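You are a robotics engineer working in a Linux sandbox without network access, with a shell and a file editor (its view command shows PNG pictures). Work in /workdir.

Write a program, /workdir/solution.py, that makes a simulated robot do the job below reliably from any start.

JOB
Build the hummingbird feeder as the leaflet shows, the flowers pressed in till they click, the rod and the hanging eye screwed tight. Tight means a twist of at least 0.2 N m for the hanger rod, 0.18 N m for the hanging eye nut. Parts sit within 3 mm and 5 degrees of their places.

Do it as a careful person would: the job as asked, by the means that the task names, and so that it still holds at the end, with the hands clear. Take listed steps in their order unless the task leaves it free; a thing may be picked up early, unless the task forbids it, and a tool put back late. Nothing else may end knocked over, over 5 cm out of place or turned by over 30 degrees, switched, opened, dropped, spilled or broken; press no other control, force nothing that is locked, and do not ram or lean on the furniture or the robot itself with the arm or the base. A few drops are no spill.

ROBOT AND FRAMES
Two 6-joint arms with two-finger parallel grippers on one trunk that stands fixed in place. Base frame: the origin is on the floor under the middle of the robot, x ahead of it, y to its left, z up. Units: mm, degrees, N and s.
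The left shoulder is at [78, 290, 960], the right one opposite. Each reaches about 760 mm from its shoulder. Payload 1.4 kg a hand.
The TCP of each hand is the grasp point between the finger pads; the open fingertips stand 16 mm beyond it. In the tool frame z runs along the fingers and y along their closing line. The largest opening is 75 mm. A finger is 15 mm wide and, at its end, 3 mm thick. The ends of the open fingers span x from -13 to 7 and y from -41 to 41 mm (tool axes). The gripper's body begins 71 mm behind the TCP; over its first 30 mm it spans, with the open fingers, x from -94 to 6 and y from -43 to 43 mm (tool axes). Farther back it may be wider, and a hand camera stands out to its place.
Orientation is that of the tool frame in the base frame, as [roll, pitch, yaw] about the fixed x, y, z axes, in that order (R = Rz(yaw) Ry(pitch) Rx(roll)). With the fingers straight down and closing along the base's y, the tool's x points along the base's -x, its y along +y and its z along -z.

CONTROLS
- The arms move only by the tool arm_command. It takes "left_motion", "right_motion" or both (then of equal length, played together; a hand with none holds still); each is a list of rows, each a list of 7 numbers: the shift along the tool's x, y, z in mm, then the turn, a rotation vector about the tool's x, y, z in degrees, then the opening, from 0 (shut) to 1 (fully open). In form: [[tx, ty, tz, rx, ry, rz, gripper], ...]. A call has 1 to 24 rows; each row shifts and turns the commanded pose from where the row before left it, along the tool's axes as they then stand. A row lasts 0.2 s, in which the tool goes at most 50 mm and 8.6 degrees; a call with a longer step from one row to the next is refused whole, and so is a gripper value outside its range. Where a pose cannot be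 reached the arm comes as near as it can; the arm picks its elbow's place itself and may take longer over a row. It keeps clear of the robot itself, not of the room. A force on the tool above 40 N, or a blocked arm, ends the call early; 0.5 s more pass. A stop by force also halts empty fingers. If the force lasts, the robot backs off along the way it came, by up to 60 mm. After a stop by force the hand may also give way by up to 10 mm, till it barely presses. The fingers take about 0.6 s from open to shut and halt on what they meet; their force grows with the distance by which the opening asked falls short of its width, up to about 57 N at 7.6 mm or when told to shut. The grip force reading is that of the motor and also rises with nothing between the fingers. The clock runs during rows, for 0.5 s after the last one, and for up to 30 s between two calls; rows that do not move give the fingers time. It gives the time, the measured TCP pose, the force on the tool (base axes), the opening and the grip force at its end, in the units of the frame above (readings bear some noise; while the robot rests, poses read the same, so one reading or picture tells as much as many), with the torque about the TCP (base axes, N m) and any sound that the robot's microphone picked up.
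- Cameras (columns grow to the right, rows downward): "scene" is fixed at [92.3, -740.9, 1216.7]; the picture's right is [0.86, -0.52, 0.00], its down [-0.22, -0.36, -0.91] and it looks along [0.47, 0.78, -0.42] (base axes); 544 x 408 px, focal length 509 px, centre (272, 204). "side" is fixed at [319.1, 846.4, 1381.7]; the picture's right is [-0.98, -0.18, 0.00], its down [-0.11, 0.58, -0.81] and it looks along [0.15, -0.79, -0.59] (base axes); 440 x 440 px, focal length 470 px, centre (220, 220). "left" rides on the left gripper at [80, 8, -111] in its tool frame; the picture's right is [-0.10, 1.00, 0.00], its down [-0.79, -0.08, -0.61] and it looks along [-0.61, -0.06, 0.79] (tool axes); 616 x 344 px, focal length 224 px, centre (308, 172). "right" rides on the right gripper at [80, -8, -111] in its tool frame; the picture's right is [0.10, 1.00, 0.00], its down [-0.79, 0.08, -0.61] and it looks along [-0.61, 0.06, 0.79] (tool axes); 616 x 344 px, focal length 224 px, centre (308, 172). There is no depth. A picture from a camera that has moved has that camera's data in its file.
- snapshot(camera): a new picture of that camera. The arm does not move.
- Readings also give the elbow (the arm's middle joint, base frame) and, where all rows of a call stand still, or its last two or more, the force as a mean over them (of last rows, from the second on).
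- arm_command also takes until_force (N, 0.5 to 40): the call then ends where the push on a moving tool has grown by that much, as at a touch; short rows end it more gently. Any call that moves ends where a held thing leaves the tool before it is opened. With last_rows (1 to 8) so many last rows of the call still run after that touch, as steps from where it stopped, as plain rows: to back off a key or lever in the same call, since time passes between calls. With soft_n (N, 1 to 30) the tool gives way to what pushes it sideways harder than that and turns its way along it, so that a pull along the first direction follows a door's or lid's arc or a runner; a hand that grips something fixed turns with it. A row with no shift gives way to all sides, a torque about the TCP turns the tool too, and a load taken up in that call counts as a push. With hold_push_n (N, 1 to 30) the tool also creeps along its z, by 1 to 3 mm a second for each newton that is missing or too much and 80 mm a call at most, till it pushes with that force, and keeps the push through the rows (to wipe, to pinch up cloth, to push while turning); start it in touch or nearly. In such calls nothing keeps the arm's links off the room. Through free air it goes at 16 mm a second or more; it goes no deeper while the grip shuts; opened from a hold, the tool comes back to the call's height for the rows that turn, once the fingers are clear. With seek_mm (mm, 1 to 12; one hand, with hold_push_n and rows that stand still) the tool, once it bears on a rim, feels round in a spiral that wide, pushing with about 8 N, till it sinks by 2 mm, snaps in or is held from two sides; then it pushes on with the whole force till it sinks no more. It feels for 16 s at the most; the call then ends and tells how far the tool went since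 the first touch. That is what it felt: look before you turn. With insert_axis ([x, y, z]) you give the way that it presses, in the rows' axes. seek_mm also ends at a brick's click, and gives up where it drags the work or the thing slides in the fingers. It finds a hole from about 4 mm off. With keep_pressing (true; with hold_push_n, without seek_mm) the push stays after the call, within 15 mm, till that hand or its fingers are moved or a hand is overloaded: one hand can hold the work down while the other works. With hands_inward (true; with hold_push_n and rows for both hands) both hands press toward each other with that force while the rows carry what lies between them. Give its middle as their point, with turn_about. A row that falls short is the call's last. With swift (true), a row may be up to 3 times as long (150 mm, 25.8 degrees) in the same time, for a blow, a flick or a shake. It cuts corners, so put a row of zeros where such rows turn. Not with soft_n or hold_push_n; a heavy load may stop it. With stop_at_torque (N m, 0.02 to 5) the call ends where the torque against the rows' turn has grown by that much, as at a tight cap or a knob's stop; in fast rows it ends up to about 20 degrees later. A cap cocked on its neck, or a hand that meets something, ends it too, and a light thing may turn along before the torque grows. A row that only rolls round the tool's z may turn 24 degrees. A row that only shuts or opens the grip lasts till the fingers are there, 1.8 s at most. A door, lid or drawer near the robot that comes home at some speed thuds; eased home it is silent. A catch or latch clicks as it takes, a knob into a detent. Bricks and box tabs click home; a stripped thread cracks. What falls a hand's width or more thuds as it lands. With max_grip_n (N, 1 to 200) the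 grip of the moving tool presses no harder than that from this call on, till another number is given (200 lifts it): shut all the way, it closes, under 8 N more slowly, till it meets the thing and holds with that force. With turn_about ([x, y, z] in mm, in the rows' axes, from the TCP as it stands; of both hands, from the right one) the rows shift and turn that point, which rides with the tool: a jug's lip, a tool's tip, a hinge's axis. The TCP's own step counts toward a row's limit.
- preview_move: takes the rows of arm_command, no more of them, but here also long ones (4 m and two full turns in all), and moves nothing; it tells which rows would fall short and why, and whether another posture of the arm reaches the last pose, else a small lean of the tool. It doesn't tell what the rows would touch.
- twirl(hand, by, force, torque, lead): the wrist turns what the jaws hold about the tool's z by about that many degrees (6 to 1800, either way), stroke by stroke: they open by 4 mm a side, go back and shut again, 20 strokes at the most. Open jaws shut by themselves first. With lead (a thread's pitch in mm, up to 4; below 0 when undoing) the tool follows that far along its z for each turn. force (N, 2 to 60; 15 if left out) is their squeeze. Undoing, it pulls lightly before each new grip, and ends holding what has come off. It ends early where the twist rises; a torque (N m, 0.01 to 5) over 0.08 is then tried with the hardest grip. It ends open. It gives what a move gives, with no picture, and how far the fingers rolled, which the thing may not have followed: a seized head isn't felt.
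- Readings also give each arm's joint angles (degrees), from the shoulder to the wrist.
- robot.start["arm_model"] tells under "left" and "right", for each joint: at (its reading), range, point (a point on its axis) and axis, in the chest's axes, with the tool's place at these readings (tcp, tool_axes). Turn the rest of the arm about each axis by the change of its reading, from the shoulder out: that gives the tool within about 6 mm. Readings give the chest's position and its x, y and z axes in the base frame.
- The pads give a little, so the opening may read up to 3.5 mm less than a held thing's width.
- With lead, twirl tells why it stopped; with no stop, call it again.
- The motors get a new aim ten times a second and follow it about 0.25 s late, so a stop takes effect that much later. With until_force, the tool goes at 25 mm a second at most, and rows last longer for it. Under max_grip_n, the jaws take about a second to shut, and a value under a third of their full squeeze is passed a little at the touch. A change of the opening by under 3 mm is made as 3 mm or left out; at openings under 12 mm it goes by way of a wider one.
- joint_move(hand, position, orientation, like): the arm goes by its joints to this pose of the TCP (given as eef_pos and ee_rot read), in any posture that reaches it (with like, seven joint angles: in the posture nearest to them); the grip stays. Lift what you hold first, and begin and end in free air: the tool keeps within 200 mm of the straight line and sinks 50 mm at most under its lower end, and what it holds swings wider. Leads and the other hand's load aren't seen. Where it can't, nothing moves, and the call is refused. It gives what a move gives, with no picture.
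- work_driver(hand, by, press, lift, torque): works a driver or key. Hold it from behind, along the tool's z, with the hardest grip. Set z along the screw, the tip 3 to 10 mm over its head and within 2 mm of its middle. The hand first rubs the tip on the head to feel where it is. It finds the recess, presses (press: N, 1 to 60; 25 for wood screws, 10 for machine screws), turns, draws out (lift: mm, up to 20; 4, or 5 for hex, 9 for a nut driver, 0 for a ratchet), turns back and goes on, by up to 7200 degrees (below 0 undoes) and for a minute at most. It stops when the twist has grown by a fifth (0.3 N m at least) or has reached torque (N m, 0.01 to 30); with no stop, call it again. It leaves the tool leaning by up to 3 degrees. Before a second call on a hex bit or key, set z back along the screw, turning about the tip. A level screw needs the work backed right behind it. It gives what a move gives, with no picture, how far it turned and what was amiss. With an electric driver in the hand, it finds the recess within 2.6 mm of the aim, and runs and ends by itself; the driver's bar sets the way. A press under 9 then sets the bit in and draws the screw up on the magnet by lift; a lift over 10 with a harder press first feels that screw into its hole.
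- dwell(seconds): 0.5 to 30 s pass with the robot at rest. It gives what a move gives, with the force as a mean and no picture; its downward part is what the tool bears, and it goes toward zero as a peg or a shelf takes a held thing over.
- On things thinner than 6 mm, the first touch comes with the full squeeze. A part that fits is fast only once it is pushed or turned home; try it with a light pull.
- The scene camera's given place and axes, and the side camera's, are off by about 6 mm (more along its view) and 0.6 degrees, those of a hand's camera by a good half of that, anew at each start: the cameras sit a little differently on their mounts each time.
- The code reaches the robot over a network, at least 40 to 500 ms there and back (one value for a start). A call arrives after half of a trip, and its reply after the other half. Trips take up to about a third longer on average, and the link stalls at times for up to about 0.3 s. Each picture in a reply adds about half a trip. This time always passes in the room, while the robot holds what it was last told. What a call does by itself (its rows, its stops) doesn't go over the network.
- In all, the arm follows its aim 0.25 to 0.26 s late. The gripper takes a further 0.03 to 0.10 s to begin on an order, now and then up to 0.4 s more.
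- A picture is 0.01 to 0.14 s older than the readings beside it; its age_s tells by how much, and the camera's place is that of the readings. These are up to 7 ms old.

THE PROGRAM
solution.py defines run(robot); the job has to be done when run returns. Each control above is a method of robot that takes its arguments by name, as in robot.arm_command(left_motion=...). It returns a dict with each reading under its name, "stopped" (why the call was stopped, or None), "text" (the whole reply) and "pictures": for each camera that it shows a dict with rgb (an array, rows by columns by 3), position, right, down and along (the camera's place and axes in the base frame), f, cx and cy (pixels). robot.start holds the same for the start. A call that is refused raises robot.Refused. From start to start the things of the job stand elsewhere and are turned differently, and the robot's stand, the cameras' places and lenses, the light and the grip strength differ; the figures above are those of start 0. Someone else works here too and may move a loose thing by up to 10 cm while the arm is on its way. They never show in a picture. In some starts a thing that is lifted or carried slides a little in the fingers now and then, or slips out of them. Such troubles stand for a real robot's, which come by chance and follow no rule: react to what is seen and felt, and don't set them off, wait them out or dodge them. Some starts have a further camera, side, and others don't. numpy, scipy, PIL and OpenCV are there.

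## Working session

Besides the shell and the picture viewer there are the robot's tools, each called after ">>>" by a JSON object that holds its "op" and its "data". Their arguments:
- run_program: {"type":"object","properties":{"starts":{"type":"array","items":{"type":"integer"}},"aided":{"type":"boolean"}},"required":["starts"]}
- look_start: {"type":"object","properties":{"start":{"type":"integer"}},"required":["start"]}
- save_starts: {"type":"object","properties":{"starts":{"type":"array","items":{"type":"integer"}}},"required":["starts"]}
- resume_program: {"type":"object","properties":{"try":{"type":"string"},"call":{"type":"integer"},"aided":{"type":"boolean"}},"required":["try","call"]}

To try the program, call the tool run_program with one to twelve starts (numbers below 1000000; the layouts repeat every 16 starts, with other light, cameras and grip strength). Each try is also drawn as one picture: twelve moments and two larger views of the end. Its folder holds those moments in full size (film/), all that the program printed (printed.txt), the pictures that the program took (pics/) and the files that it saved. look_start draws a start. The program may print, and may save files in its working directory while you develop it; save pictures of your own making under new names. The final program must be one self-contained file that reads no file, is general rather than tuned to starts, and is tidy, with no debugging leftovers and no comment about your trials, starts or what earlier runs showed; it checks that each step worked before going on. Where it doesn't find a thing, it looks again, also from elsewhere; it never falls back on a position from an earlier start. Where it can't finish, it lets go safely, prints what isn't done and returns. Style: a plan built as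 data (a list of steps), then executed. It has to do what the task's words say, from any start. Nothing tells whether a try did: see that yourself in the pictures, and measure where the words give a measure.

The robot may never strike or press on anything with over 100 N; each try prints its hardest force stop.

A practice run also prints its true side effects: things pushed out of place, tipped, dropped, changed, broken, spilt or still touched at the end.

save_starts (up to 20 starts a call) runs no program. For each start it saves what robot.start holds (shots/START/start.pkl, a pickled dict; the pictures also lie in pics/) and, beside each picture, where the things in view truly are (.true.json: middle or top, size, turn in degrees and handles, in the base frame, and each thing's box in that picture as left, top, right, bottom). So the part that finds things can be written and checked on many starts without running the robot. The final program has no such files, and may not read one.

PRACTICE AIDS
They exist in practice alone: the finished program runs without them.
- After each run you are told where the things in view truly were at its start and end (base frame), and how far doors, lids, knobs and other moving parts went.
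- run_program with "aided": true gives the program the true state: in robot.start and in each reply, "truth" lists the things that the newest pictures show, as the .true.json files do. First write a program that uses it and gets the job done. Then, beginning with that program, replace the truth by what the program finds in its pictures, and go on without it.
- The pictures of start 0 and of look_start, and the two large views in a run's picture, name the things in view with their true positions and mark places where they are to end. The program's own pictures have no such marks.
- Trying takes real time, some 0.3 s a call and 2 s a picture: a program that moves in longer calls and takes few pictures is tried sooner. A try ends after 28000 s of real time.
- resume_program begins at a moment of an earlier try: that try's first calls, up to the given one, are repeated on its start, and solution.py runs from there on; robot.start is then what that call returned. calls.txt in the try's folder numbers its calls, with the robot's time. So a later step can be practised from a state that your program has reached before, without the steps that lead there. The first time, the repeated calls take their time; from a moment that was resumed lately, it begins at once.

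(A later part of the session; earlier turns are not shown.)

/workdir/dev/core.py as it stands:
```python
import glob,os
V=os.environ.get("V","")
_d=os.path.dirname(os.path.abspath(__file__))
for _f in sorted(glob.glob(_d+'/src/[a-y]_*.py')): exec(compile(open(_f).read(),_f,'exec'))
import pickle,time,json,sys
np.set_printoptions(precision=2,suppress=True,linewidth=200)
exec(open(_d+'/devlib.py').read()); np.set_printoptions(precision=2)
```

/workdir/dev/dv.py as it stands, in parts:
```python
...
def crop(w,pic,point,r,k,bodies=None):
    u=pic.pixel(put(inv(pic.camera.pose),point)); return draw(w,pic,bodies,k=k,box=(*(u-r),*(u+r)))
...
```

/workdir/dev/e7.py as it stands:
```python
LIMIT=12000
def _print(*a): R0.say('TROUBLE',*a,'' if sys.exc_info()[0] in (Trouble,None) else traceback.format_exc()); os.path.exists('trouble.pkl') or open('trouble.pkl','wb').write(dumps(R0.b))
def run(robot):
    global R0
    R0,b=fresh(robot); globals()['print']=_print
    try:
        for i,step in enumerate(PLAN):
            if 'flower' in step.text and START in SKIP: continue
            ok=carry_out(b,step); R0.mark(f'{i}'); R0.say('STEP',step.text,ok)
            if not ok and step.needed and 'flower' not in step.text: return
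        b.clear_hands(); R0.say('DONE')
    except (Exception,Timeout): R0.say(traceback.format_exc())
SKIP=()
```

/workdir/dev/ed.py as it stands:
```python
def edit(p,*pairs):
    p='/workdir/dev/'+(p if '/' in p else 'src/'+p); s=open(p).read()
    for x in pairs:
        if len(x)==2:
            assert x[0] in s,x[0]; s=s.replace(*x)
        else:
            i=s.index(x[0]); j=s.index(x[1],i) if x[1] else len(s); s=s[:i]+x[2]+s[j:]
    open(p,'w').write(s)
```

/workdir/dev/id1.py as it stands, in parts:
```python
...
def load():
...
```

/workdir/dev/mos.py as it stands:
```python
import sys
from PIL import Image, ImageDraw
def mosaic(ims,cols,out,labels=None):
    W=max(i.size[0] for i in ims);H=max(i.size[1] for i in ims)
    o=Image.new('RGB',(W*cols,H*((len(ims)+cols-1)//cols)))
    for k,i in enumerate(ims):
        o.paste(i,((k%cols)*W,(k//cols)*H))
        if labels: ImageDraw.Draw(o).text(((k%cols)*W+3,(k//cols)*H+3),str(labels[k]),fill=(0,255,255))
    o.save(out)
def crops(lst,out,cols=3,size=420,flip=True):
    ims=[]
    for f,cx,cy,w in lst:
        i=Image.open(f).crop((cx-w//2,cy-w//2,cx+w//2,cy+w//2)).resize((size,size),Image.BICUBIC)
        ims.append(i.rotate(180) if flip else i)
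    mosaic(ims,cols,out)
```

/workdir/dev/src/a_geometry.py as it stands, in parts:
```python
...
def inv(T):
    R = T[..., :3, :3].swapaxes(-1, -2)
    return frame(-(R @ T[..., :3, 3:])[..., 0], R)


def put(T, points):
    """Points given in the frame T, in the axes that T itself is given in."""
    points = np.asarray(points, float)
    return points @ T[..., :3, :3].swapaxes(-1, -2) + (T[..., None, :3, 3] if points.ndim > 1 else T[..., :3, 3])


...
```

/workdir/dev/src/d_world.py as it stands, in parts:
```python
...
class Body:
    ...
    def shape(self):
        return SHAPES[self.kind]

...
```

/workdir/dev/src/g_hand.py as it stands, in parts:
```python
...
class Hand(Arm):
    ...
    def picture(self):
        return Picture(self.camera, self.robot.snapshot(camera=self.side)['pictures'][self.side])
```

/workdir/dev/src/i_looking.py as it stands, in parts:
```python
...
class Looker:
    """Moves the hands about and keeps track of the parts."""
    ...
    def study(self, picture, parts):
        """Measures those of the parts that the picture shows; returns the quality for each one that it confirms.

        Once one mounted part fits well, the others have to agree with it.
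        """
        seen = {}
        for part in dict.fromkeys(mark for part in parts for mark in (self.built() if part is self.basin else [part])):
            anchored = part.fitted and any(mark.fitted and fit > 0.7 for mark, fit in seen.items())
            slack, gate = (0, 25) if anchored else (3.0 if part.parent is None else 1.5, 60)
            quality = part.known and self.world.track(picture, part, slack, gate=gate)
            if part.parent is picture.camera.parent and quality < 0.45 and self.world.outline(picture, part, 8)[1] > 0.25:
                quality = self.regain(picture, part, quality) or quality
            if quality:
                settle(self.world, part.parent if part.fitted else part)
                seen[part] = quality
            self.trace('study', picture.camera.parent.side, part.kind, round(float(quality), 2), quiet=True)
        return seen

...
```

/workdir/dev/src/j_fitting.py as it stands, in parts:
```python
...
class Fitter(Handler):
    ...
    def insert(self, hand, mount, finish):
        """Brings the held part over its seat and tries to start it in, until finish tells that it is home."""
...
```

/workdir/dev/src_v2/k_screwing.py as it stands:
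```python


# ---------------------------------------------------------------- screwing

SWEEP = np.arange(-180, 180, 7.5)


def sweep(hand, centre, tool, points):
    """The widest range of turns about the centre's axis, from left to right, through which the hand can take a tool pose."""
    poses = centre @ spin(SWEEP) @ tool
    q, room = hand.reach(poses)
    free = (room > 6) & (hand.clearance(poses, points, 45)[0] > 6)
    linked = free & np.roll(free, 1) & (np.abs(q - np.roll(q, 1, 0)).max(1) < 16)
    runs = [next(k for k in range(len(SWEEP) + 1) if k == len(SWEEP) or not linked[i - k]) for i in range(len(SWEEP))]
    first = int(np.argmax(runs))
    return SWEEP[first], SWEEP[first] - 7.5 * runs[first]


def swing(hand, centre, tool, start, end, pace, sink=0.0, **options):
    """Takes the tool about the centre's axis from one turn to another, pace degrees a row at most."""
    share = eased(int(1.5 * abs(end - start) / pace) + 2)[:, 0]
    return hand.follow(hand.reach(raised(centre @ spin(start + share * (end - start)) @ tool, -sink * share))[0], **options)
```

```bash
cd /workdir/dev; cat mk.sh; cp src/i_looking.py /tmp/i_looking_anch.py; python3 - <<'E'
from ed import edit
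edit('i_looking.py',("""            slack, gate = (0, 25) if anchored else (3.0 if part.parent is None else 1.5, 60)
""","""            afar = part.carried and part.parent is not picture.camera.parent
            slack, gate = (0, 25) if anchored else (3.0 if part.parent is None else 0.5 if afar else 1.5, 60)
"""))
E
./mk.sh e7.py; time python3 ev.py afar; python3 - <<'E'
import pickle,numpy as np
for tag in ('base2','anch'):
    R=pickle.load(open(f'cache/ev_{tag}.pkl','rb'))
    for k in ('cover','ring','flower','rod','roof','cup','nut'):
        X=[np.array([r[2:] for r in o]) for o,_ in R if o and o[0][0].endswith(k)]
        if not X: continue
        e=np.array([np.sqrt((x[:,:2]**2).sum(1).mean()) for x in X]); A=np.vstack(X)
        print(tag,k,len(X),f"mean {e.mean():.2f} med {np.median(e):.2f}",np.sort(e)[::-1][:4].round(1),f"zsd {A[:,2].std():.2f} tilt {np.sqrt((A[:,3]**2).mean()):.1f}")
E
```

```text
#!/bin/bash
cd /workdir/dev; cat src/[a-y]_*.py devlib.py $1 > ../solution.py; python3 -c "import ast;ast.parse(open('/workdir/solution.py').read())"
afar cover  n 12 mean 0.69 med 0.60 worst [1.3 1.1 0.9 0.8] zsd 0.45 tilt 0.7 q own 0.78 other 0.89
afar ring   n 12 mean 0.94 med 0.85 worst [1.8 1.6 1.5 1.4] zsd 0.35 tilt 0.3 q own 0.74 other 0.79
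afar flower n 48 mean 0.82 med 0.72 worst [3.3 2.1 1.7 1.5] zsd 0.75 tilt 2.4 q own 0.82 other 0.60
afar rod    n 12 mean 1.17 med 1.23 worst [2.2 2.  1.6 1.5] zsd 0.46 tilt 0.6 q own 0.82 other 0.75
afar roof   n 13 mean 1.39 med 0.93 worst [6.7 2.2 1.6 1.4] zsd 0.76 tilt 0.4 q own 0.87 other 0.93
afar cup    n 12 mean 0.59 med 0.48 worst [1.3 1.1 0.9 0.8] zsd 0.42 tilt 0.6 q own 0.71 other 0.88
afar nut    n 10 mean 1.79 med 1.32 worst [7.4 1.9 1.5 1.5] zsd 1.56 tilt 2.3 q own 0.68 other 0.73
base2 cover 12 mean 0.68 med 0.60 [1.2 1.2 0.9 0.8] zsd 0.45 tilt 0.6
base2 ring 12 mean 0.94 med 0.81 [1.7 1.6 1.5 1.4] zsd 0.35 tilt 0.3
base2 flower 48 mean 0.86 med 0.68 [3.3 2.8 2.2 1.9] zsd 0.81 tilt 2.2
base2 rod 12 mean 1.16 med 1.17 [2.1 1.9 1.7 1.5] zsd 0.44 tilt 0.6
base2 roof 13 mean 1.18 med 0.83 [4.1 2.5 1.6 1.3] zsd 0.65 tilt 0.4
base2 cup 12 mean 0.67 med 0.68 [1.2 1.1 1.  0.9] zsd 0.37 tilt 0.6
base2 nut 10 mean 1.08 med 0.87 [1.9 1.7 1.6 1.6] zsd 0.62 tilt 2.0
anch cover 12 mean 0.68 med 0.60 [1.2 1.2 0.9 0.8] zsd 0.45 tilt 0.6
anch ring 12 mean 0.94 med 0.81 [1.7 1.6 1.5 1.4] zsd 0.35 tilt 0.3
anch flower 48 mean 0.85 med 0.72 [3.2 2.8 1.8 1.7] zsd 0.90 tilt 2.1
anch rod 12 mean 1.19 med 1.21 [2.2 1.9 1.6 1.5] zsd 0.45 tilt 0.6
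anch roof 13 mean 1.22 med 0.92 [4.  2.2 1.7 1.6] zsd 0.62 tilt 0.4
anch cup 12 mean 0.59 med 0.46 [1.3 1.1 0.9 0.8] zsd 0.42 tilt 0.7
anch nut 10 mean 1.71 med 1.17 [6.7 1.9 1.6 1.6] zsd 1.57 tilt 8.1
real	1m40.602s
user	3m16.607s
sys	0m1.433s
```

```bash
cd /workdir/dev; cp /tmp/i_looking_anch.py src/i_looking.py; ./mk.sh e7.py; cat dv.py | head -80; python3 - <<'E'
import pickle
ep=pickle.load(open('cache/ep/32_527_nut.pkl','rb'))
print(ep['contact'],[(e[0],e[1]) for e in ep['E']])
E
```

```text
from core import *
from mos import *
NAME={'basin':'nectar basin','cover':'feeder cover','ring':'perch ring','roof':'feeder rain roof','cup':'ant moat cup','rod':'hanger rod','nut':'hanging eye nut','flower':'flower port'}
def truth(s):
    th={}
    for f in glob.glob(f'/workdir/shots/{s%16}/pics/*.true.json'):
        for t in json.load(open(f))['things']: th[(t['name'],tuple(t['centre']))]=t
    return list(th.values())
def errors(w,th):
    G=np.eye(4)
    for it in range(3):
        o={}; X=[]
        for n,p in w.parts.items():
            if not p.known: o[n]=None; continue
            c0=put(p.pose,p.shape.middle); c=put(G,c0); ts=[t for t in th if t['name']==NAME[p.kind]]
            if not ts: continue
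            t=min(ts,key=lambda t:norm(c-t['centre'])); o[n]=np.r_[c-t['centre'],angle(p.pose[:3,2],UP)-t['tilt']]
            if p.kind in('basin','ring','cover','rod','roof') and norm(o[n][:2])<50: X.append((c0,t['centre']))
        if len(X)<2: break
        a,b=np.array(X).transpose(1,0,2); u,v=a-a.mean(0),b-b.mean(0); y=np.degrees(np.arctan2(np.cross(u,v)[:,2].sum(),(u*v)[:,:2].sum()))
        G=frame(b.mean(0))@spin(y)@frame(-a.mean(0))
    w.G=G
    return o
def draw(w,pic,bodies=None,k=2,box=None):
    im=cv2.resize((255*(pic.rgb/255)**.75).astype(np.uint8),None,fx=k,fy=k,interpolation=cv2.INTER_CUBIC)
    for b in bodies or w.things():
        o,_=w.outline(pic,b,3)
        for p in pic.pixel(put(inv(pic.camera.pose)@b.pose,o.points)): cv2.circle(im,tuple(((p+.5)*k).astype(int).tolist()),1 if k>2 else 0,(0,255,255),-1)
    im=Image.fromarray(im)
    return im.crop([int(v*k) for v in box]) if box is not None else im
def world_for(st):
    w=World(); A={h:Arm(w,st,h) for h in ('left','right')}
    for n in PARTS: w.parts[n]=Body(w,None,np.eye(4),[0]*6,n.split()[0])
    return w,A
def entries(run):
    for k in ['']+list(range(1,99)):
        try: f=open(f'/workdir/runs/{run}/log{k}.pkl','rb')
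        except FileNotFoundError: return
        while True:
            try: yield pickle.load(f)
            except EOFError: break
class Replay:
    Refused=RuntimeError
    def __init__(s,run): s.it=entries(run); s.start=next(s.it)[3]
    def __getattr__(s,k):
        def call(**kw):
            e=next(s.it); assert e[0]==k,(e[0],k); return e[3]
        return call
def snaps(run):
    for e in entries(run):
        if e[0]=='snapshot' and e[4] is not None:
            b=loads(e[4]); h=getattr(b,e[2]['camera']); yield e[1],b,h,Picture(h.camera,e[3]['pictures'][h.side])
def snap(run,n):
    for e in entries(run):
        if e[0]=='snapshot' and e[4] is not None and e[1]>=n:
            b=loads(e[4]); h=getattr(b,e[2]['camera']); return b,h,Picture(h.camera,e[3]['pictures'][h.side])
def crop(w,pic,point,r,k,bodies=None):
    u=pic.pixel(put(inv(pic.camera.pose),point)); return draw(w,pic,bodies,k=k,box=(*(u-r),*(u+r)))
def show(items,cols=2,k=1.0,around_=None,r=90):
    ims=[];lab=[]
    for run,n in items:
        b,h,p=snap(run.replace('_','_start'),n); lab.append(f'{run} {n} {h.side}')
        ims.append(crop(b.world,p,around_(b),r,k) if around_ else draw(b.world,p,k=k))
    mosaic(ims,cols,'/tmp/c.png',lab)
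def held(b):
    p=(b.left.held or b.right.held); return put(p.pose,p.shape.middle)
def zoom(items,point=held,mm=45,px=380,cols=4,after=False):
    ims=[];lab=[]
    for run,n in items:
        b,h,p=snap(run.replace('_','_start'),n); P=point(b); r=mm*p.f/put(inv(p.camera.pose),P)[2]
        if after: b.study(p,b.built()+[x.held for x in b.hands if x.held])
        lab.append(f'{run} {n} {h.side}'); ims.append(crop(b.world,p,P,r,px/2/r).resize((px,px)))
    mosaic(ims,cols,'/tmp/c.png',lab)
Looker.trace=Hand.trace=lambda *a,**k:None
def replay(run,n0,n1,at=None,quiet=True):
    """re-runs the filter from snapshot n0 with the present code"""
    b=None; Q=[]
    for e in entries(run.replace('_','_start')):
        if e[1]<n0: continue
        if e[1]>n1: break
{545} [('pic', 527), ('read', 528), ('read', 529), ('pic', 530), ('pic', 531), ('read', 532), ('pic', 533), ('pic', 534), ('read', 535), ('pic', 536), ('pic', 537), ('read', 538), ('pic', 539), ('pic', 540), ('read', 541), ('pic', 542), ('pic', 543), ('read', 544), ('pic', 545), ('pic', 546), ('truth', 547)]
```

```bash
cd /workdir/dev; cat > /tmp/one2.py <<'E'
import sys,os
sys.path.insert(0,'/workdir/dev')
from dv import *
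import core, ev
ims=[];lab=[]
orig=Looker.study
def st(self,picture,parts):
    r=orig(self,picture,parts)
    p=self.left.held or self.right.held
    if parts==[p]:
        P=put(p.pose,p.shape.middle); mm=32; px=300
        rr=mm*picture.f/put(inv(picture.camera.pose),P)[2]
        ims.append(crop(self.world,picture,P,rr,px/2/rr,[p]).resize((px,px))); lab.append(f'{picture.camera.parent.side} {r.get(p,0):.2f}')
    return r
Looker.study=st
out,Q=ev.one('cache/ep/'+sys.argv[1]+'.pkl')
mosaic(ims,5,'/tmp/c.png',lab)
E
rm -f /tmp/c.png; python3 /tmp/one2.py 32_527_nut
```

```text
(no output)
```

View /tmp/c.png

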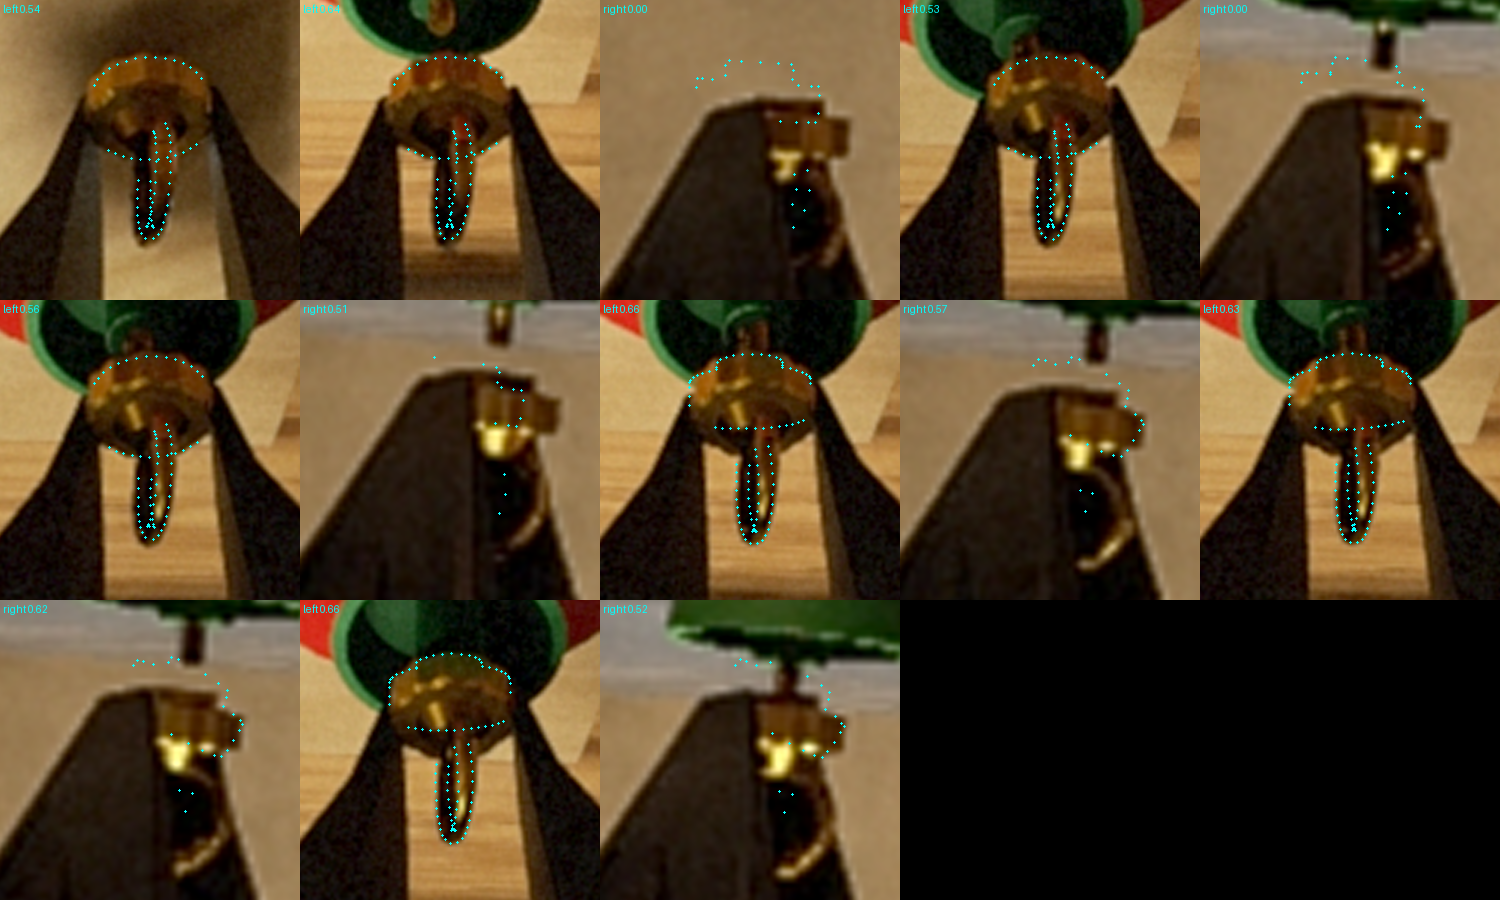

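```bash
cd /workdir/dev; cat src/h_grasps.py src/l_plan.py; grep -nE 'TROUBLE|fetch|relay|DROP|drop' ../runs/021_start210/log.txt | head -30; ls ../runs/021_start210 | head -40
```

```text
# ---------------------------------------------------------------- choosing grasps

# Where on its axis a part is held and how wide it is there, how low the fingertips may go, how far the TCP stays
# back, how hard the fingers press, every how many degrees the part offers them a grip, and how far the TCP lies beside it.
Hold = namedtuple('Hold', 'height width floor depth force every beside', defaults=[15, 1.5])
HOLDS = {'cover': Hold(21, 25.6, 11.5, 4, 35), 'ring': Hold(10, 37.2, 2.5, 4, 30), 'flower': Hold(22, 30.5, 13.5, 5, 42, 60, 3.5),
         'rod': Hold(106, 5.6, 84, 0, 40), 'roof': Hold(35, 26.8, 26.5, 4, 35), 'cup': Hold(16, 51.5, 3, 3, 20),
         'nut': Hold(8, 26, 2, 8, 40), 'basin': Hold(64, 6.6, 58.3, 4, 57)}
STEM_HOLD = Hold(9, 16, -np.inf, 12, 25, beside=0)
SHAFT_HOLD = Hold(45, 7.6, 24, 0, 40)
ANY_HOLD = Hold(12, 46, 3, 4, 20, beside=0)

# How uncertain a hand's camera is about the distance of a small part in that hand, and how much it usually errs.
MISJUDGED = {'flower': (1.5, -1.8), 'nut': (1.5, 0.0)}
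AZIMUTHS = np.arange(24) * 15.0
BACK = frame((0, 0, -50))

# A part is set down at pose, turned by one of turns; it comes from rise above, and is then screwed on by twist.
# A firm goal needs the grip that the part offers. The fingers should not lean by more than lean; to spare them
# that, the part may be left tilted by as much as it rights itself.
Goal = namedtuple('Goal', 'pose turns rise twist firm lean rights', defaults=[0, False, 90, 0])
Grasp = namedtuple('Grasp', 'cost hand hold tool turn opening')


def upright(pose):
    return angle(pose[:3, 2], UP) < 30


def on_its_head(pose):
    return angle(pose[:3, 2], UP) > 150


def hold_for(part, pose, goal):
    """A flower on its head is held by its stem, and a rod that is to stay lying near its heavy end."""
    if on_its_head(pose):
        return STEM_HOLD
    return SHAFT_HOLD if part.kind == 'rod' and not upright(goal.pose) else HOLDS[part.kind]


def footprint(part, pose):
    """The point of the table right under the middle of a part."""
    return np.append(put(pose, part.shape.middle)[:2], put(pose, part.shape.cloud)[:, 2].min())


def tip_height(poses, opening=0.0):
    return put(poses, [(x, y, TIP) for x in (6.4, -5.5) for y in (opening / 2, -opening / 2)])[..., 2].min(-1)


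def grips(hold, pitches, first=0.0):
    """Tool poses in the part's frame, by azimuth and pitch, each as deep as the fingertips may go."""
    poses = frame(hold.height * UP, pointing(first + AZIMUTHS[:, None], pitches[None, :])) @ frame((hold.beside, 0, 0))
    depth = np.clip((hold.floor - tip_height(poses)) / np.maximum(-poses[..., 2, 2], 0.3), hold.depth, 12.5)
    return poses @ frame(-depth[..., None] * UP)


def strain(hand, poses, *further):
    """A cost for each tool pose, infinite unless the arm reaches it and the further poses that belong to it."""
    cost, down = np.full(poses.shape[:-2], np.inf), poses[..., 2, 2] < 0.1
    if down.any():
        q, room = hand.reach(poses[down])
        for pose in further:
            good = room > 3
            if good.any():
                room[good] = np.minimum(room[good], hand.reach(pose[down][good])[1])
        lean = angle(poses[down][:, :3, 2], -UP)
        cost[down] = np.where(room > 3, 3.5 * ramp(room, 18, 3) ** 2 + (lean / 35) ** 2 + (q[:, 5] / 110) ** 2 + ((q[:, 4] - 90) / 50) ** 2, np.inf)
    return cost


def placing_strain(hand, goal, tools):
    poses = goal.pose @ tools
    return strain(hand, poses, raised(poses, goal.rise), *([goal.pose @ spin(-goal.twist) @ tools] if goal.twist else []))


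def crowding(hand, pose, points, width, floor, own=()):
    """A cost for how near the gripper comes to things, at the pose and on its way there."""
    near, low = hand.clearance(pose @ frame(np.outer((0, -15, -35), UP)), points, width)
    palm = min(put(pose, block.corners)[:, 2].min() for block in PALM + FINGER[2:]) - hand.world.board
    if len(own) and hand.clearance(pose[None], own, width)[0][0] < 1 or near.min() < 2.5 or low[0] < floor + 1.5 or palm < 8:
        return np.inf
    return 3 * ramp(near.min(), 10, 2.5) ** 2 + 2 * ramp(palm, 25, 8) ** 2


def spared(pitch, goal):
    """By how much a part that rights itself is left tilted, so that the gripper stays clear of the table."""
    return np.clip(pitch - np.clip(pitch, -30, 40), -goal.rights, goal.rights)


def best_grasp(hand, part, hold, pose, goal, others):
    """The best way for a hand to take the part from the pose to the goal, clear of the points in others."""
    floor = put(pose, part.shape.cloud)[:, 2].min()
    pitches = np.arange(-30, 61, 7.5) if upright(pose) else np.arange(-130, 131, 7.5) + 180 * on_its_head(pose)
    tools = grips(hold, pitches, 0 if upright(pose) else heading(pose[2, :3]))
    shallower = np.clip(floor + 2.5 - tip_height(pose @ tools, hold.width + 16), 0, 10)
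    tools = tools @ frame(-shallower[..., None] * UP)
    taking, take = pose @ tools, np.full(tools.shape[:2], np.inf)
    askew = AZIMUTHS[:, None] % (hold.every if upright(pose) or on_its_head(pose) else 180) > 0
    offered = ~(askew & goal.firm) & (np.abs(taking[..., 2, 1]) < (0.45 if upright(pose) else 0.3))
    take[offered] = strain(hand, taking[offered], raised(taking[offered], 35))
    take += 3 * askew + (shallower / 2.5) ** 2
    if np.isinf(take.min()):
        return None
    place, steps = np.full(take.shape, np.inf), np.round(np.asarray(goal.turns) / 15).astype(int)
    useful = np.any([np.roll(np.isfinite(take), step, 0) for step in steps], 0)
    placed = grips(hold, pitches - spared(pitches, goal)) if goal.rights else tools
    place[useful] = placing_strain(hand, goal, placed[useful])
    place += ((pitches - 12) / 45) ** 2 * upright(goal.pose) + (np.maximum(pitches - goal.lean, 0) / 4) ** 2
    place += (spared(pitches, goal) / 20) ** 2
    costs = take[:, None] + place[(np.arange(24)[:, None] + steps) % 24]
    own = put(pose, part.shape.cloud[norm(part.shape.cloud[:, :2]) > hold.width / 2 + 3])
    openings, fetching, leaving, best = ((min(OPEN, hold.width + 20), 0), (hold.width + 11, 2.2)), {}, {}, None
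    for index in np.argsort(costs, axis=None)[:1500]:
        i, k, j = np.unravel_index(index, costs.shape)
        cost, n = costs[i, k, j], (i + steps[k]) % 24
        if not np.isfinite(cost) or best and cost > best.cost - 0.1:
            break
        if (i, j) not in fetching:
            fetching[i, j] = min((crowding(hand, taking[i, j], others, width, floor, own) + extra, width) for width, extra in openings)
        if np.isfinite(fetching[i, j][0]) and (n, j) not in leaving:
            leaving[n, j] = crowding(hand, goal.pose @ placed[n, j], others, hold.width + 8, hand.world.board - BOARD)
        cost += fetching[i, j][0] + leaving.get((n, j), 0)
        if np.isfinite(cost) and (best is None or cost < best.cost):
            best = Grasp(cost, hand, hold, tools[i, j], goal.turns[k], fetching[i, j][1])
    return best


def righted(hand, goal):
    """The held part's pose in the tool once it has righted itself."""
    local = hand.held.local
    return moved(local, np.eye(6)[4] * -spared(heading(-local[[2, 0], 2]), goal))


def best_turn(hand, goal):
    """The turn at which the hand best sets down what it holds, as that now sits between its fingers."""
    tools, others = spin(np.array(goal.turns)) @ inv(righted(hand, goal)), hand.obstacles(arms=False)
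    costs = [cost + min(5, crowding(hand, goal.pose @ tool, others, hand.width + 8, hand.world.board - BOARD)) if cost < np.inf else cost
             for cost, tool in zip(placing_strain(hand, goal, tools), tools)]
    return goal.turns[np.argmin(costs)] if min(costs) < np.inf else None


# ---------------------------------------------------------------- the plan

# A step that is not needed only makes the later ones easier.
Step = namedtuple('Step', 'text action arguments needed', defaults=[(), True])
PLAN = [Step('look over the table', Builder.survey, needed=False),
        Step('find the basin', Builder.locate_build),
        Step('put the cover on the basin', Builder.fit, ['cover']),
        Step('make room around the feeder', Builder.clear_space, needed=False),
        Step('put the perch ring on the cover', Builder.fit, ['ring']),
        Step('bring the feeder within easy reach', Builder.carry_build, needed=False),
        *[Step('press in flower %d' % number, Builder.click_in, [number]) for number in (1, 2, 3, 4)],
        Step('start the hanger rod on its thread', Builder.screw_on, ['rod']),
        Step('screw the hanger rod tight', Builder.tighten, ['rod']),
        Step('slide the rain roof onto the rod', Builder.fit, ['roof']),
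        Step('slide the ant moat onto the rod', Builder.fit, ['cup']),
        Step('start the hanging eye on its thread', Builder.screw_on, ['nut']),
        Step('screw the hanging eye tight', Builder.tighten, ['nut'])]
TRIES = 6


def carry_out(builder, step):
    """Tries a step, and again after whatever went wrong. Returns whether it worked."""
    for attempt in range(TRIES):
        builder.attempt = attempt
        try:
            if attempt and builder.basin.known:
                builder.locate_build()
            step.action(builder, *step.arguments)
            return True
        except builder.faults as trouble:
            print('Could not %s: %s.' % (step.text, trouble))
            builder.clear_hands()
    return False


def run(robot):
    builder = Builder(robot)
    for index, step in enumerate(PLAN):
        if not carry_out(builder, step) and step.needed:
            print('Not done: %s.' % '; '.join(step.text for step in PLAN[index:] if step.needed))
            return
    builder.clear_hands()
    print('The feeder is built.')
31:[12 33]     fetch cover [455.3, 480.3, 746.3] ('left', np.float64(0.1), 0)
38:[23 54] DROPPED cover row 4 tcp [477.3, 293.3, 874.4] [([474.0, 404.0, 763.0], 5)] basin [[476.0, 197.0, 778.0]]
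39:[23 54] TROUBLE Could not put the cover on the basin: the cover slipped out. 
81:[37 79]     fetch cover [479.3, 401.0, 750.6] ('left', np.float64(0.1), 8)
148:[76 137]     fetch ring [562.2, -60.8, 745.2] ('left', np.float64(5.5), 38)
190:[109 192]     fetch rod [520.2, -210.6, 745.3] ('left', np.float64(97.3), 60)
191:[109 192]     relay rod left 7.02 0.37 [455.3, 516.9, 746.8] True
199:[124 222] DROPPED rod row 5 tcp [636.9, 134.7, 922.1] [([613.0, 33.0, 756.0], 91)] basin [[477.0, 196.0, 778.0]]
200:[124 222] TROUBLE Could not start the hanger rod on its thread: the rod slipped out. 
209:[132 237]     fetch rod [601.5, -37.5, 756.6] None
210:[132 237] TROUBLE Could not start the hanger rod on its thread: no hand gets the rod to its seat. 
223:[140 259]     fetch rod [600.4, -35.2, 758.8] None
224:[140 259] TROUBLE Could not start the hanger rod on its thread: no hand gets the rod to its seat. 
235:[148 279]     fetch rod [604.1, -33.3, 755.5] None
236:[148 279] TROUBLE Could not start the hanger rod on its thread: no hand gets the rod to its seat. 
calls.txt
ck_0.pkl
ck_1.pkl
ck_10.pkl
ck_2.pkl
ck_3.pkl
ck_4.pkl
ck_5.pkl
film
film.png
log.pkl
log.txt
log1.pkl
pics
printed.txt
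solution.py
trouble124.pkl
trouble132.pkl
trouble140.pkl
trouble148.pkl
trouble23.pkl
```

```bash
cd /workdir/dev; cat src/k_screwing.py; cat devlib.py e7.py e9.py; cat mc.py
```

```text
# ---------------------------------------------------------------- screwing

PITCH = 1.2
SWEEP = np.arange(-180, 180, 7.5)
KNOBS = {'rod': Hold(78, 23.4, 60, 4, 57), 'nut': Hold(8, 26, 1.5, 6, 57)}

# The twist that counts as tight, with a margin for the joints' friction, and the push that keeps the basin from turning under it.
TIGHT = {'rod': 0.33, 'nut': 0.30}
FIRM = {'rod': 27.0, 'nut': 24.0}

# A hand holds a part with this tool pose, in the frame of the screw's axis, and turns it from start to end.
Stroke = namedtuple('Stroke', 'hand tool start end place')


def sweep(hand, axis, tool, points, width):
    """For each turn in SWEEP, how far the hand can take the tool pose clockwise about the axis from there."""
    poses = axis @ spin(SWEEP) @ tool
    q, room = hand.reach(poses)
    free = (room > 5) & (hand.clearance(poses, points, width)[0] > 2)
    linked = free & np.roll(free, 1) & (np.abs(q - np.roll(q, 1, 0)).max(1) < 16)
    return 7.5 * np.array([next(k for k in range(len(SWEEP)) if k == 30 or not linked[i - k]) for i in range(len(SWEEP))])


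def swing(hand, axis, tool, start, end, pace, push=0.0):
    """Takes the tool about the axis from one turn to another, pace degrees a row at most; if asked, pushing down meanwhile."""
    turns = start + np.r_[0, eased(int(1.5 * abs(end - start) / pace) + 2)[:, 0]] * (end - start)
    if not hand.follow(hand.reach(axis @ spin(turns) @ tool)[0], free=not push, push=push):
        raise Trouble('the %s arm was stopped in its stroke' % hand.side)


def bear_down(hand, *pushes):
    hand.queue([hand.slack + hand.lead_for(hand.q, push) for push in pushes])


class Builder(Fitter):
    """Screws the threaded parts on. Pushing down on them keeps the basin from turning along."""

    def __init__(self, robot):
        super().__init__(robot)
        self.twists = {name: [0.0] for name in THREADED}

    @property
    def faults(self):
        """What may end a step early: a trouble, a refused call, or sums that cannot be done with what was seen."""
        return Trouble, self.robot.Refused, ValueError, ArithmeticError, cv2.error

    def axis(self, part):
        """An upright frame on the screw's axis, at the foot of the part."""
        height = KNOBS[part.kind].height
        return frame(put(part.pose, height * UP) - height * UP)

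    def start_thread(self, hand, mount):
        """Gives the held part its first turn. Returns whether it then withstands a light pull."""
        part = mount.part
        axis = frame(mount.pose(mount.height)[:3, 3])
        tool = inv(axis) @ hand.pose
        span = sweep(hand, axis, tool, hand.obstacles(), hand.width)[len(SWEEP) // 2]
        bear_down(hand, 2, 4)
        swing(hand, axis, tool, 0, -span, 14, push=4.0)
        hand.send([hand.slack] * 2)
        self.jostle(part)
        self.measure(hand, part)
        pose, before = hand.pose, mount.height
        hand.rise(15, speed=40, free=False)
        self.basin.loosen([2, 2, 4, 1, 1, 4])
        self.measure(hand, part)
        holds = mount.height < min(before + 4.5, mount.seat.mouth + 2)
        self.trace('pull', span, 'before', before, 'after', mount.height, 'rose', hand.pose[2, 3] - pose[2, 3], holds, true=part.kind)
        if holds:
            hand.line(raised(pose, -1), speed=40, free=False)
            self.basin.loosen([2, 2, 4, 1, 1, 4])
        self.basin.level = False
        return holds

    def screw_on(self, name):
        """Starts a threaded part on its thread."""
        hand, mount = self.fetch(self.parts[name], [Mount(self.parts[name])])
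        self.insert(hand, mount, self.start_thread)
        if not self.release(hand, mount) and not (mount.part.sure and mount.tilt < 10):
            raise Trouble('the %s does not stay on its thread' % name)
        self.fasten(mount)

    def best_stroke(self, part):
        """The longest stroke that either hand can make, steep ones preferred."""
        hold, axis, others, options = KNOBS[part.kind], self.axis(part), self.left.obstacles(skip=[part], arms=False), []
        pitches = np.arange(0, 61, 7.5)
        for hand in self.hands:
            for pitch, tool in zip(pitches, grips(hold, pitches)[0]):
                spans = sweep(hand, axis, tool, others, hold.width + 16)
                start = SWEEP[spans.argmax()]
                options.append((spans.max() - 1.5 * abs(pitch - 5), Stroke(hand, tool, start, start - spans.max(), part.place)))
        stroke = max(options, key=lambda option: option[0])[1]
        self.trace('stroke', stroke.hand.side, angle(stroke.tool[:3, 2], -UP), stroke.start, stroke.end)
        if stroke.start - stroke.end < 30:
            raise Trouble('no hand can turn the %s' % part.kind)
        return stroke

    def get_ready(self, part, stroke):
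        """Keeps to the stroke while the build stays where it was planned; else takes a hand to the start of a new one."""
        if stroke and norm((part.place - stroke.place)[:2]) < 10:
            return stroke
        if stroke:
            stroke.hand.withdraw()
        stroke = self.best_stroke(part)
        hand, poses = stroke.hand, self.axis(part) @ spin(np.linspace(stroke.start, stroke.end, 6)) @ stroke.tool
        hand.grip = (KNOBS[part.kind].width + 16) / OPEN
        self.make_room(hand, poses[0])
        self.move(hand, hand.outside(poses[0]))
        self.watch(hand, part.place, *poses)
        self.measure(hand, part)
        return stroke

    def regrip(self, stroke, part):
        """Grips the part at the start of the stroke. Returns its axis."""
        axis = self.axis(part)
        self.close_in(stroke.hand, axis @ spin(stroke.start) @ stroke.tool, 2.5)
        if not self.pinch(stroke.hand, KNOBS[part.kind]):
            self.trace('missed', stroke.hand.width)
            raise Trouble('the fingers missed the %s' % part.kind)
        return axis

    def swing_back(self, stroke, mount, axis, end, push):
        """Lets go at the end of a stroke, returns to its start and looks. Returns how far the build has turned along."""
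        hand, part, ring = stroke.hand, mount.part, self.built()[0]
        bear_down(hand, 0.6 * push, 0.3 * push, -0.5, -0.5)
        hand.set_fingers(hand.width + 17)
        swing(hand, axis, stroke.tool, end, stroke.start, 24)
        pictures = self.pictures(hand)
        along = self.world.turn_to_fit(max(pictures, key=lambda picture: self.world.outline(picture, ring, 8)[1]), ring)
        self.basin.put_at(self.basin.local @ spin(along))
        self.basin.loosen([1.5, 1.5, 0, 0, 0, 2])
        sunk = np.clip(mount.height, 0, (stroke.start - end) / 360 * PITCH)
        part.put_at(raised(part.local, -sunk) @ spin(end - stroke.start - along))
        part.loosen([0, 0, 0.6, 0, 0, 8 * bool(part.shape.symmetry)])
        self.measure(hand, part, pictures)
        return abs(along)

    def run_down(self, stroke, mount):
        """Makes one quick stroke. If that turns the whole build along, it notes the twist."""
        hand, axis = stroke.hand, self.regrip(stroke, mount.part)
        bear_down(hand, 4, 8)
        swing(hand, axis, stroke.tool, stroke.start, stroke.end, 18, 8.0)
        twist = hand.twist
        along = self.swing_back(stroke, mount, axis, stroke.end, 8.0)
        self.trace('stroked', mount.height, 'along', along, 'twist', twist, self.basin.place, true=mount.part.kind)
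        if along > 15 and twist > 0.1 or along > 40:
            self.twists[mount.part.kind].append(twist)

    def wrench(self, stroke, mount):
        """Makes one stroke leg by leg, pushing firmly once the thread resists, and notes the twist reached."""
        hand, axis, kind = stroke.hand, self.regrip(stroke, mount.part), mount.part.kind
        ends, push, felt = np.linspace(stroke.start, stroke.end, max(4, int((stroke.start - stroke.end) / 30)) + 1), 0.0, [0.0]
        for start, end in zip(ends, ends[1:]):
            before, push = push, min(FIRM[kind] if max(self.twists[kind][-1], *felt) > 0.17 else 14.0, hand.most_push())
            bear_down(hand, *np.arange(before + 5, push, 5), push)
            swing(hand, axis, stroke.tool, start, end, 12, push)
            felt.append(hand.twist)
            self.trace('leg', push, felt[-1], hand.reading[hand.side + '_contact_force'], hand.most_push())
            if np.mean(felt[-2:]) > TIGHT[kind]:
                break
        self.twists[kind].append(np.mean(felt[-2:]))
        along = self.swing_back(stroke, mount, axis, end, push)
        self.trace('wrenched', mount.height, 'along', along, self.basin.place, true=mount.part.kind)

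    def tighten(self, name):
        """Turns a started part stroke by stroke until it sits on its seat and takes the full twist, or nearly that twice."""
        mount, twists, stroke, turned = Mount(self.parts[name]), self.twists[name], None, 0
        while mount.height > 3 or twists[-1] < TIGHT[name] and min(twists[-2:]) < 0.8 * TIGHT[name]:
            if turned > 14 * 360:
                raise Trouble('the %s does not get tight' % name)
            stroke = self.get_ready(mount.part, stroke)
            turned += stroke.start - stroke.end
            if len(twists) > 1 or mount.height < 1.2:
                self.wrench(stroke, mount)
            else:
                self.run_down(stroke, mount)
        if stroke:
            stroke.hand.withdraw()

    def clear_hands(self):
        """Sets down what the hands hold and takes them aside, as far as that works."""
        for hand in self.hands:
            with suppress(*self.faults):
                if hand.held:
                    self.put_away(hand)
                hand.queue([hand.slack])
                hand.set_fingers(hand.width + 14)
                hand.withdraw()
        for hand in self.hands:
            with suppress(*self.faults):
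                self.stand_aside(hand)
import pickle, time, os
np.set_printoptions(precision=1,suppress=True,linewidth=200)
NAME={'basin':'nectar basin','cover':'feeder cover','ring':'perch ring','roof':'feeder rain roof','cup':'ant moat cup','rod':'hanger rod','nut':'hanging eye nut','flower':'flower port'}
import sys,io,traceback
START=int(os.getcwd().split('start')[-1].split('_')[0]) if 'start' in os.getcwd() else 0
T0=time.time(); LIMIT=7200
class _P(pickle.Pickler):
    def persistent_id(s,o):
        if isinstance(o,Rec): return 'robot'
        if isinstance(o,type) and o.__name__ in globals() and globals()[o.__name__] is o and o.__module__==Rec.__module__: return o.__name__
class _U(pickle.Unpickler):
    def persistent_load(s,i): return s.robot if i=='robot' else globals()[i]
def dumps(o):
    f=io.BytesIO(); _P(f).dump(o); return f.getvalue()
def loads(b,robot=None):
    u=_U(io.BytesIO(b)); u.robot=robot; o=u.load()
    for h in getattr(o,'hands',()):
        if not hasattr(h,'misjudged'): h.misjudged=o.world.unknowns([0.0])[0]
        if h.trail.ndim>1: h.trail=h.trail[:,0]
    return o
class Rec:
    def __init__(s,robot,n=0): s.robot=robot; s.start=robot.start; s.Refused=robot.Refused; s.n=n; s.b=None; s.t=robot.start.get('time',0); s.truth=None; s.f=open('log.pkl','wb'); s.txt=open('log.txt','w'); s.w(('start',0,None,{k:v for k,v in robot.start.items()},None))
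    def w(s,x):
        if s.f.tell()>3e7: s.chunk+=1; s.f=open(f'log{s.chunk}.pkl','wb')
        pickle.dump(x,s.f); s.f.flush()
    chunk=0
    def say(s,*a): s.txt.write(' '.join(map(str,(f'[{s.n} {s.t:.0f}]',*a)))+'\n'); s.txt.flush()
    def __getattr__(s,k):
        def call(**kw):
            if time.time()-T0>LIMIT: raise Timeout()
            pre=dumps(s.b) if k=='snapshot' and s.b and kw['camera']!='scene' else None
            r=getattr(s.robot,k)(**kw); s.n+=1; s.t=r.get('time',s.t); s.truth=r.get('truth',s.truth); s.w((k,s.n,kw,r,pre))
            if r.get('stopped'): s.say('STOPPED',r['stopped'])
            for l in r['text'].split('\n'):
                if 'sound' in l or 'heard' in l: s.say('SOUND',l)
            return r
        return call
    def mark(s,name): open(f'ck_{name}.pkl','wb').write(pickle.dumps((s.n,dumps(s.b)))); s.say('CHECKPOINT',name,'real',round(time.time()-T0),'cpu',round(time.process_time()))
    def true(s,*kinds,fresh=True):
        if fresh: s.snapshot(camera='scene')
        b=[np.array(t['centre']) for t in s.truth if t['name']==NAME['basin']]; o=[]
        for t in s.truth:
            for k in kinds:
                if t['name']==NAME[k]:
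                    d=np.array(t['centre'])-(b[0]*[1,1,0]+[0,0,744] if b and k!='basin' else 0)
                    if k!='flower' or norm(d[:2])<70: o.append(f"{k} {d.astype(int).tolist()} yaw {t['yaw']:.0f} tilt {t['tilt']}")
        return ' | '.join(o)
def resume(robot,path):
    n,b=pickle.load(open(path,'rb')); R=Rec(robot,n); R.b=loads(b,R); return R,R.b
def fresh(robot):
    R=Rec(robot); R.b=Builder(R); return R,R.b
def fmt(x): return np.round(x,1).tolist() if isinstance(x,np.ndarray) else round(float(x),2) if isinstance(x,(float,np.floating)) else x
def _tr(s,*a,quiet=False,true=None):
    R=s.robot
    if true and R.truth: a+=('TRUE',R.true(true,'basin',*(['ring'] if true in THREADED else [])))
    R.say('      .' if quiet else '   ',*map(fmt,a))
Looker.trace=Hand.trace=_tr
def rel(b,p):
    d=inv(b.basin.pose)@p.pose; return np.round(np.r_[d[:3,3],angle(d[:3,2],UP),heading(p.pose[:3,0])],1).tolist()
class Timeout(BaseException): pass
def attempt(R,b,name,f,*a,tries=3):
    for k in range(tries):
        try:
            r=f(*a); R.mark(name); return r
        except Trouble as e:
            R.say('TROUBLE',name,e); os.path.exists('trouble.pkl') or open('trouble.pkl','wb').write(dumps(b))
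            try: b.clear_hands()
            except Trouble as e: R.say('TROUBLE in recover',e)
    raise Trouble('gave up '+name)
LIMIT=12000
def _print(*a): R0.say('TROUBLE',*a,'' if sys.exc_info()[0] in (Trouble,None) else traceback.format_exc()); os.path.exists('trouble.pkl') or open('trouble.pkl','wb').write(dumps(R0.b))
def run(robot):
    global R0
    R0,b=fresh(robot); globals()['print']=_print
    try:
        for i,step in enumerate(PLAN):
            if 'flower' in step.text and START in SKIP: continue
            ok=carry_out(b,step); R0.mark(f'{i}'); R0.say('STEP',step.text,ok)
            if not ok and step.needed and 'flower' not in step.text: return
        b.clear_hands(); R0.say('DONE')
    except (Exception,Timeout): R0.say(traceback.format_exc())
SKIP=()
LIMIT=9000; TRIES=4
SETS=[['cover','rod','cup'],['ring','roof','nut'],['flower','cup','nut'],['basin','rod','roof'],['ring','cup','nut'],['flower','roof','cup']]
TODO=list(SETS[START%6]); rng=np.random.default_rng(START)
def _print(*a): R0.say('TROUBLE',*a,'' if sys.exc_info()[0] in (Trouble,None) else traceback.format_exc()); open(f'trouble{R0.n}.pkl','wb').write(dumps(R0.b))
def _tr(s,*a,quiet=False,true=None): s.robot.say('      .' if quiet else '   ',*map(fmt,a))
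Looker.trace=Hand.trace=_tr
_travel=Hand.travel
def travel(s,path,speed):
    if s.held and s.held.kind in TODO and norm(s.pose_at(path[-1])[:3,3]-s.pose[:3,3])>60:
        TODO.remove(s.held.kind); R0.drop=(s.side,s.width,s.held.kind)
    return _travel(s,path,speed)
Hand.travel=travel
Rec.drop=None
def arm_command(s,**kw):
    call=Rec.__getattr__(s,'arm_command')
    if not s.drop: return call(**kw)
    (side,width,kind),s.drop=s.drop,None
    k=int(rng.integers(3,7)); rows=np.array(kw[side+'_motion'])[:k+2]; rows[k:,6]=min(1,(width+12)/75)
    kw[side+'_motion']=rows.tolist()+[[0]*6+[rows[-1,6]]]*3+[[0]*7]*5
    r=dict(call(**kw)); r['stopped']='forced drop'; s.snapshot(camera='scene'); T=list(s.truth)
    s.say('DROPPED',kind,'row',k,'tcp',r[side+'_eef_pos'],[(t['centre'],t['tilt']) for t in T if t['name']==NAME[kind]],'basin',[t['centre'] for t in T if t['name']==NAME['basin']])
    return r
Rec.arm_command=arm_command
def run(robot):
    global R0
    R0,b=fresh(robot); globals()['print']=_print; flowers='flower' in TODO
    try:
        for i,step in enumerate(PLAN):
            if 'flower' in step.text and not (flowers and step.arguments[0]<2) or 'tight' in step.text: continue
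            ok=carry_out(b,step); R0.mark(f'{i}'); R0.say('STEP',step.text,ok)
            if not ok and step.needed and ('cover' in step.text or 'hanger rod' in step.text): return
        b.clear_hands(); R0.say('DONE')
    except (Exception,Timeout): R0.say(traceback.format_exc())
"""planner Monte Carlo: mc.py kind count [seed]; a part is displaced by up to 100 mm from where a real run had it just before its fetch"""
from dv import *
import os,time
from multiprocessing import Pool
CK={'cover':'1','ring':'3','flower':'7','rod':'9','roof':'11','cup':'12','nut':'13'}
def scene(kind,seed):
    rng=np.random.default_rng(seed); runs=sorted(glob.glob('/workdir/runs/01[89]_start*/ck_%s.pkl'%CK[kind])); f=runs[seed%len(runs)]
    b=loads(pickle.load(open(f,'rb'))[1]); b.attempt=0; s=int(f.split('start')[1].split('/')[0])
    part=[p for p in b.parts.values() if p.kind==kind and not p.fitted]; part=part[rng.integers(len(part))]
    if not part.known or part.parent: return None
    B=[t for t in truth(s) if 'board' in t['name']]; bx,by=(B[0]['centre'][:2] if B else (520,100))
    others=b.left.obstacles(skip=[part],arms=False); others=others[others[:,2]<b.world.board+70]; p0=part.place
    for _ in range(200):
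        st=STANCES[kind][rng.integers(len(STANCES[kind]))]; xy=p0[:2]+rng.uniform(20,100)*around(rng.uniform(0,360))[:2]
        T=frame((*xy,b.world.board+st.lift),rot(rng.uniform(0,360)*UP)@rot((st.tilt,0,0))); c=put(T,part.shape.cloud)
        if bx-190<xy[0]<bx+200 and abs(xy[1]-by)<450 and norm(others[:,None,:2]-c[None,::2,:2]).min()>12: break
    else: return None
    part.put_at(T); return b,part,st,s
def one(a):
    kind,seed=a; r=scene(kind,seed)
    if r is None: return None
    b,part,st,s=r; log=[]; t0=time.process_time(); K=type(b); p0=part.place; h0=heading(part.pose[:3,2])
    K.locate=lambda s,p:None
    def take(s,p,g): s.g=g; log.append(f'{g.hand.side[0]}{g.cost:.0f}')
    def set_down(s,h,goal): part.put_at(goal.pose@spin(s.g.turn))
    K.take,K.set_down=take,set_down
    if hasattr(K,'drag'):
        def drag(s,hand,p,pose,shift): log.append('DRAG'); p.put_at(frame(shift)@p.pose)
        K.drag=drag
    mounts=[Mount(part,k) for k in b.free_ports] if kind=='flower' else [Mount(part)]; ok=False
    for k in range(2):
        try: b.fetch(part,mounts); ok=True; break
        except Trouble: log.append('!')
    return ok,f"{seed}(L{s%16}) t{st.tilt} ({p0[0]:.0f},{p0[1]:.0f}) h{h0:.0f} r{b.stretch(p0):.0f} {' '.join(log)} {time.process_time()-t0:.0f}s",b.g.cost if ok else 0,len(log),time.process_time()-t0
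def show1(a):
    o=one(a)
    if o: open('/tmp/mc.log','a').write(f'{a[0]} {o[0]} {o[1]}\n')
    return o
if __name__=='__main__':
    for kind in sys.argv[1].split(','):
        with Pool(2) as P: O=[o for o in P.imap_unordered(show1,[(kind,i) for i in (range(int(sys.argv[2])) if len(sys.argv)<4 else map(int,sys.argv[3].split(',')))],1) if o]
        print(kind,len(O),'failed',sum(not o[0] for o in O),'awkward',sum(o[2]>12 for o in O),'takes',np.bincount([o[3] for o in O if o[0]]),'cpu',np.mean([o[4] for o in O]).round(1))
        for o in O:
            if not o[0] or o[2]>12 or len(sys.argv)>3: print('   ','ok' if o[0] else 'FAIL',o[1])
```

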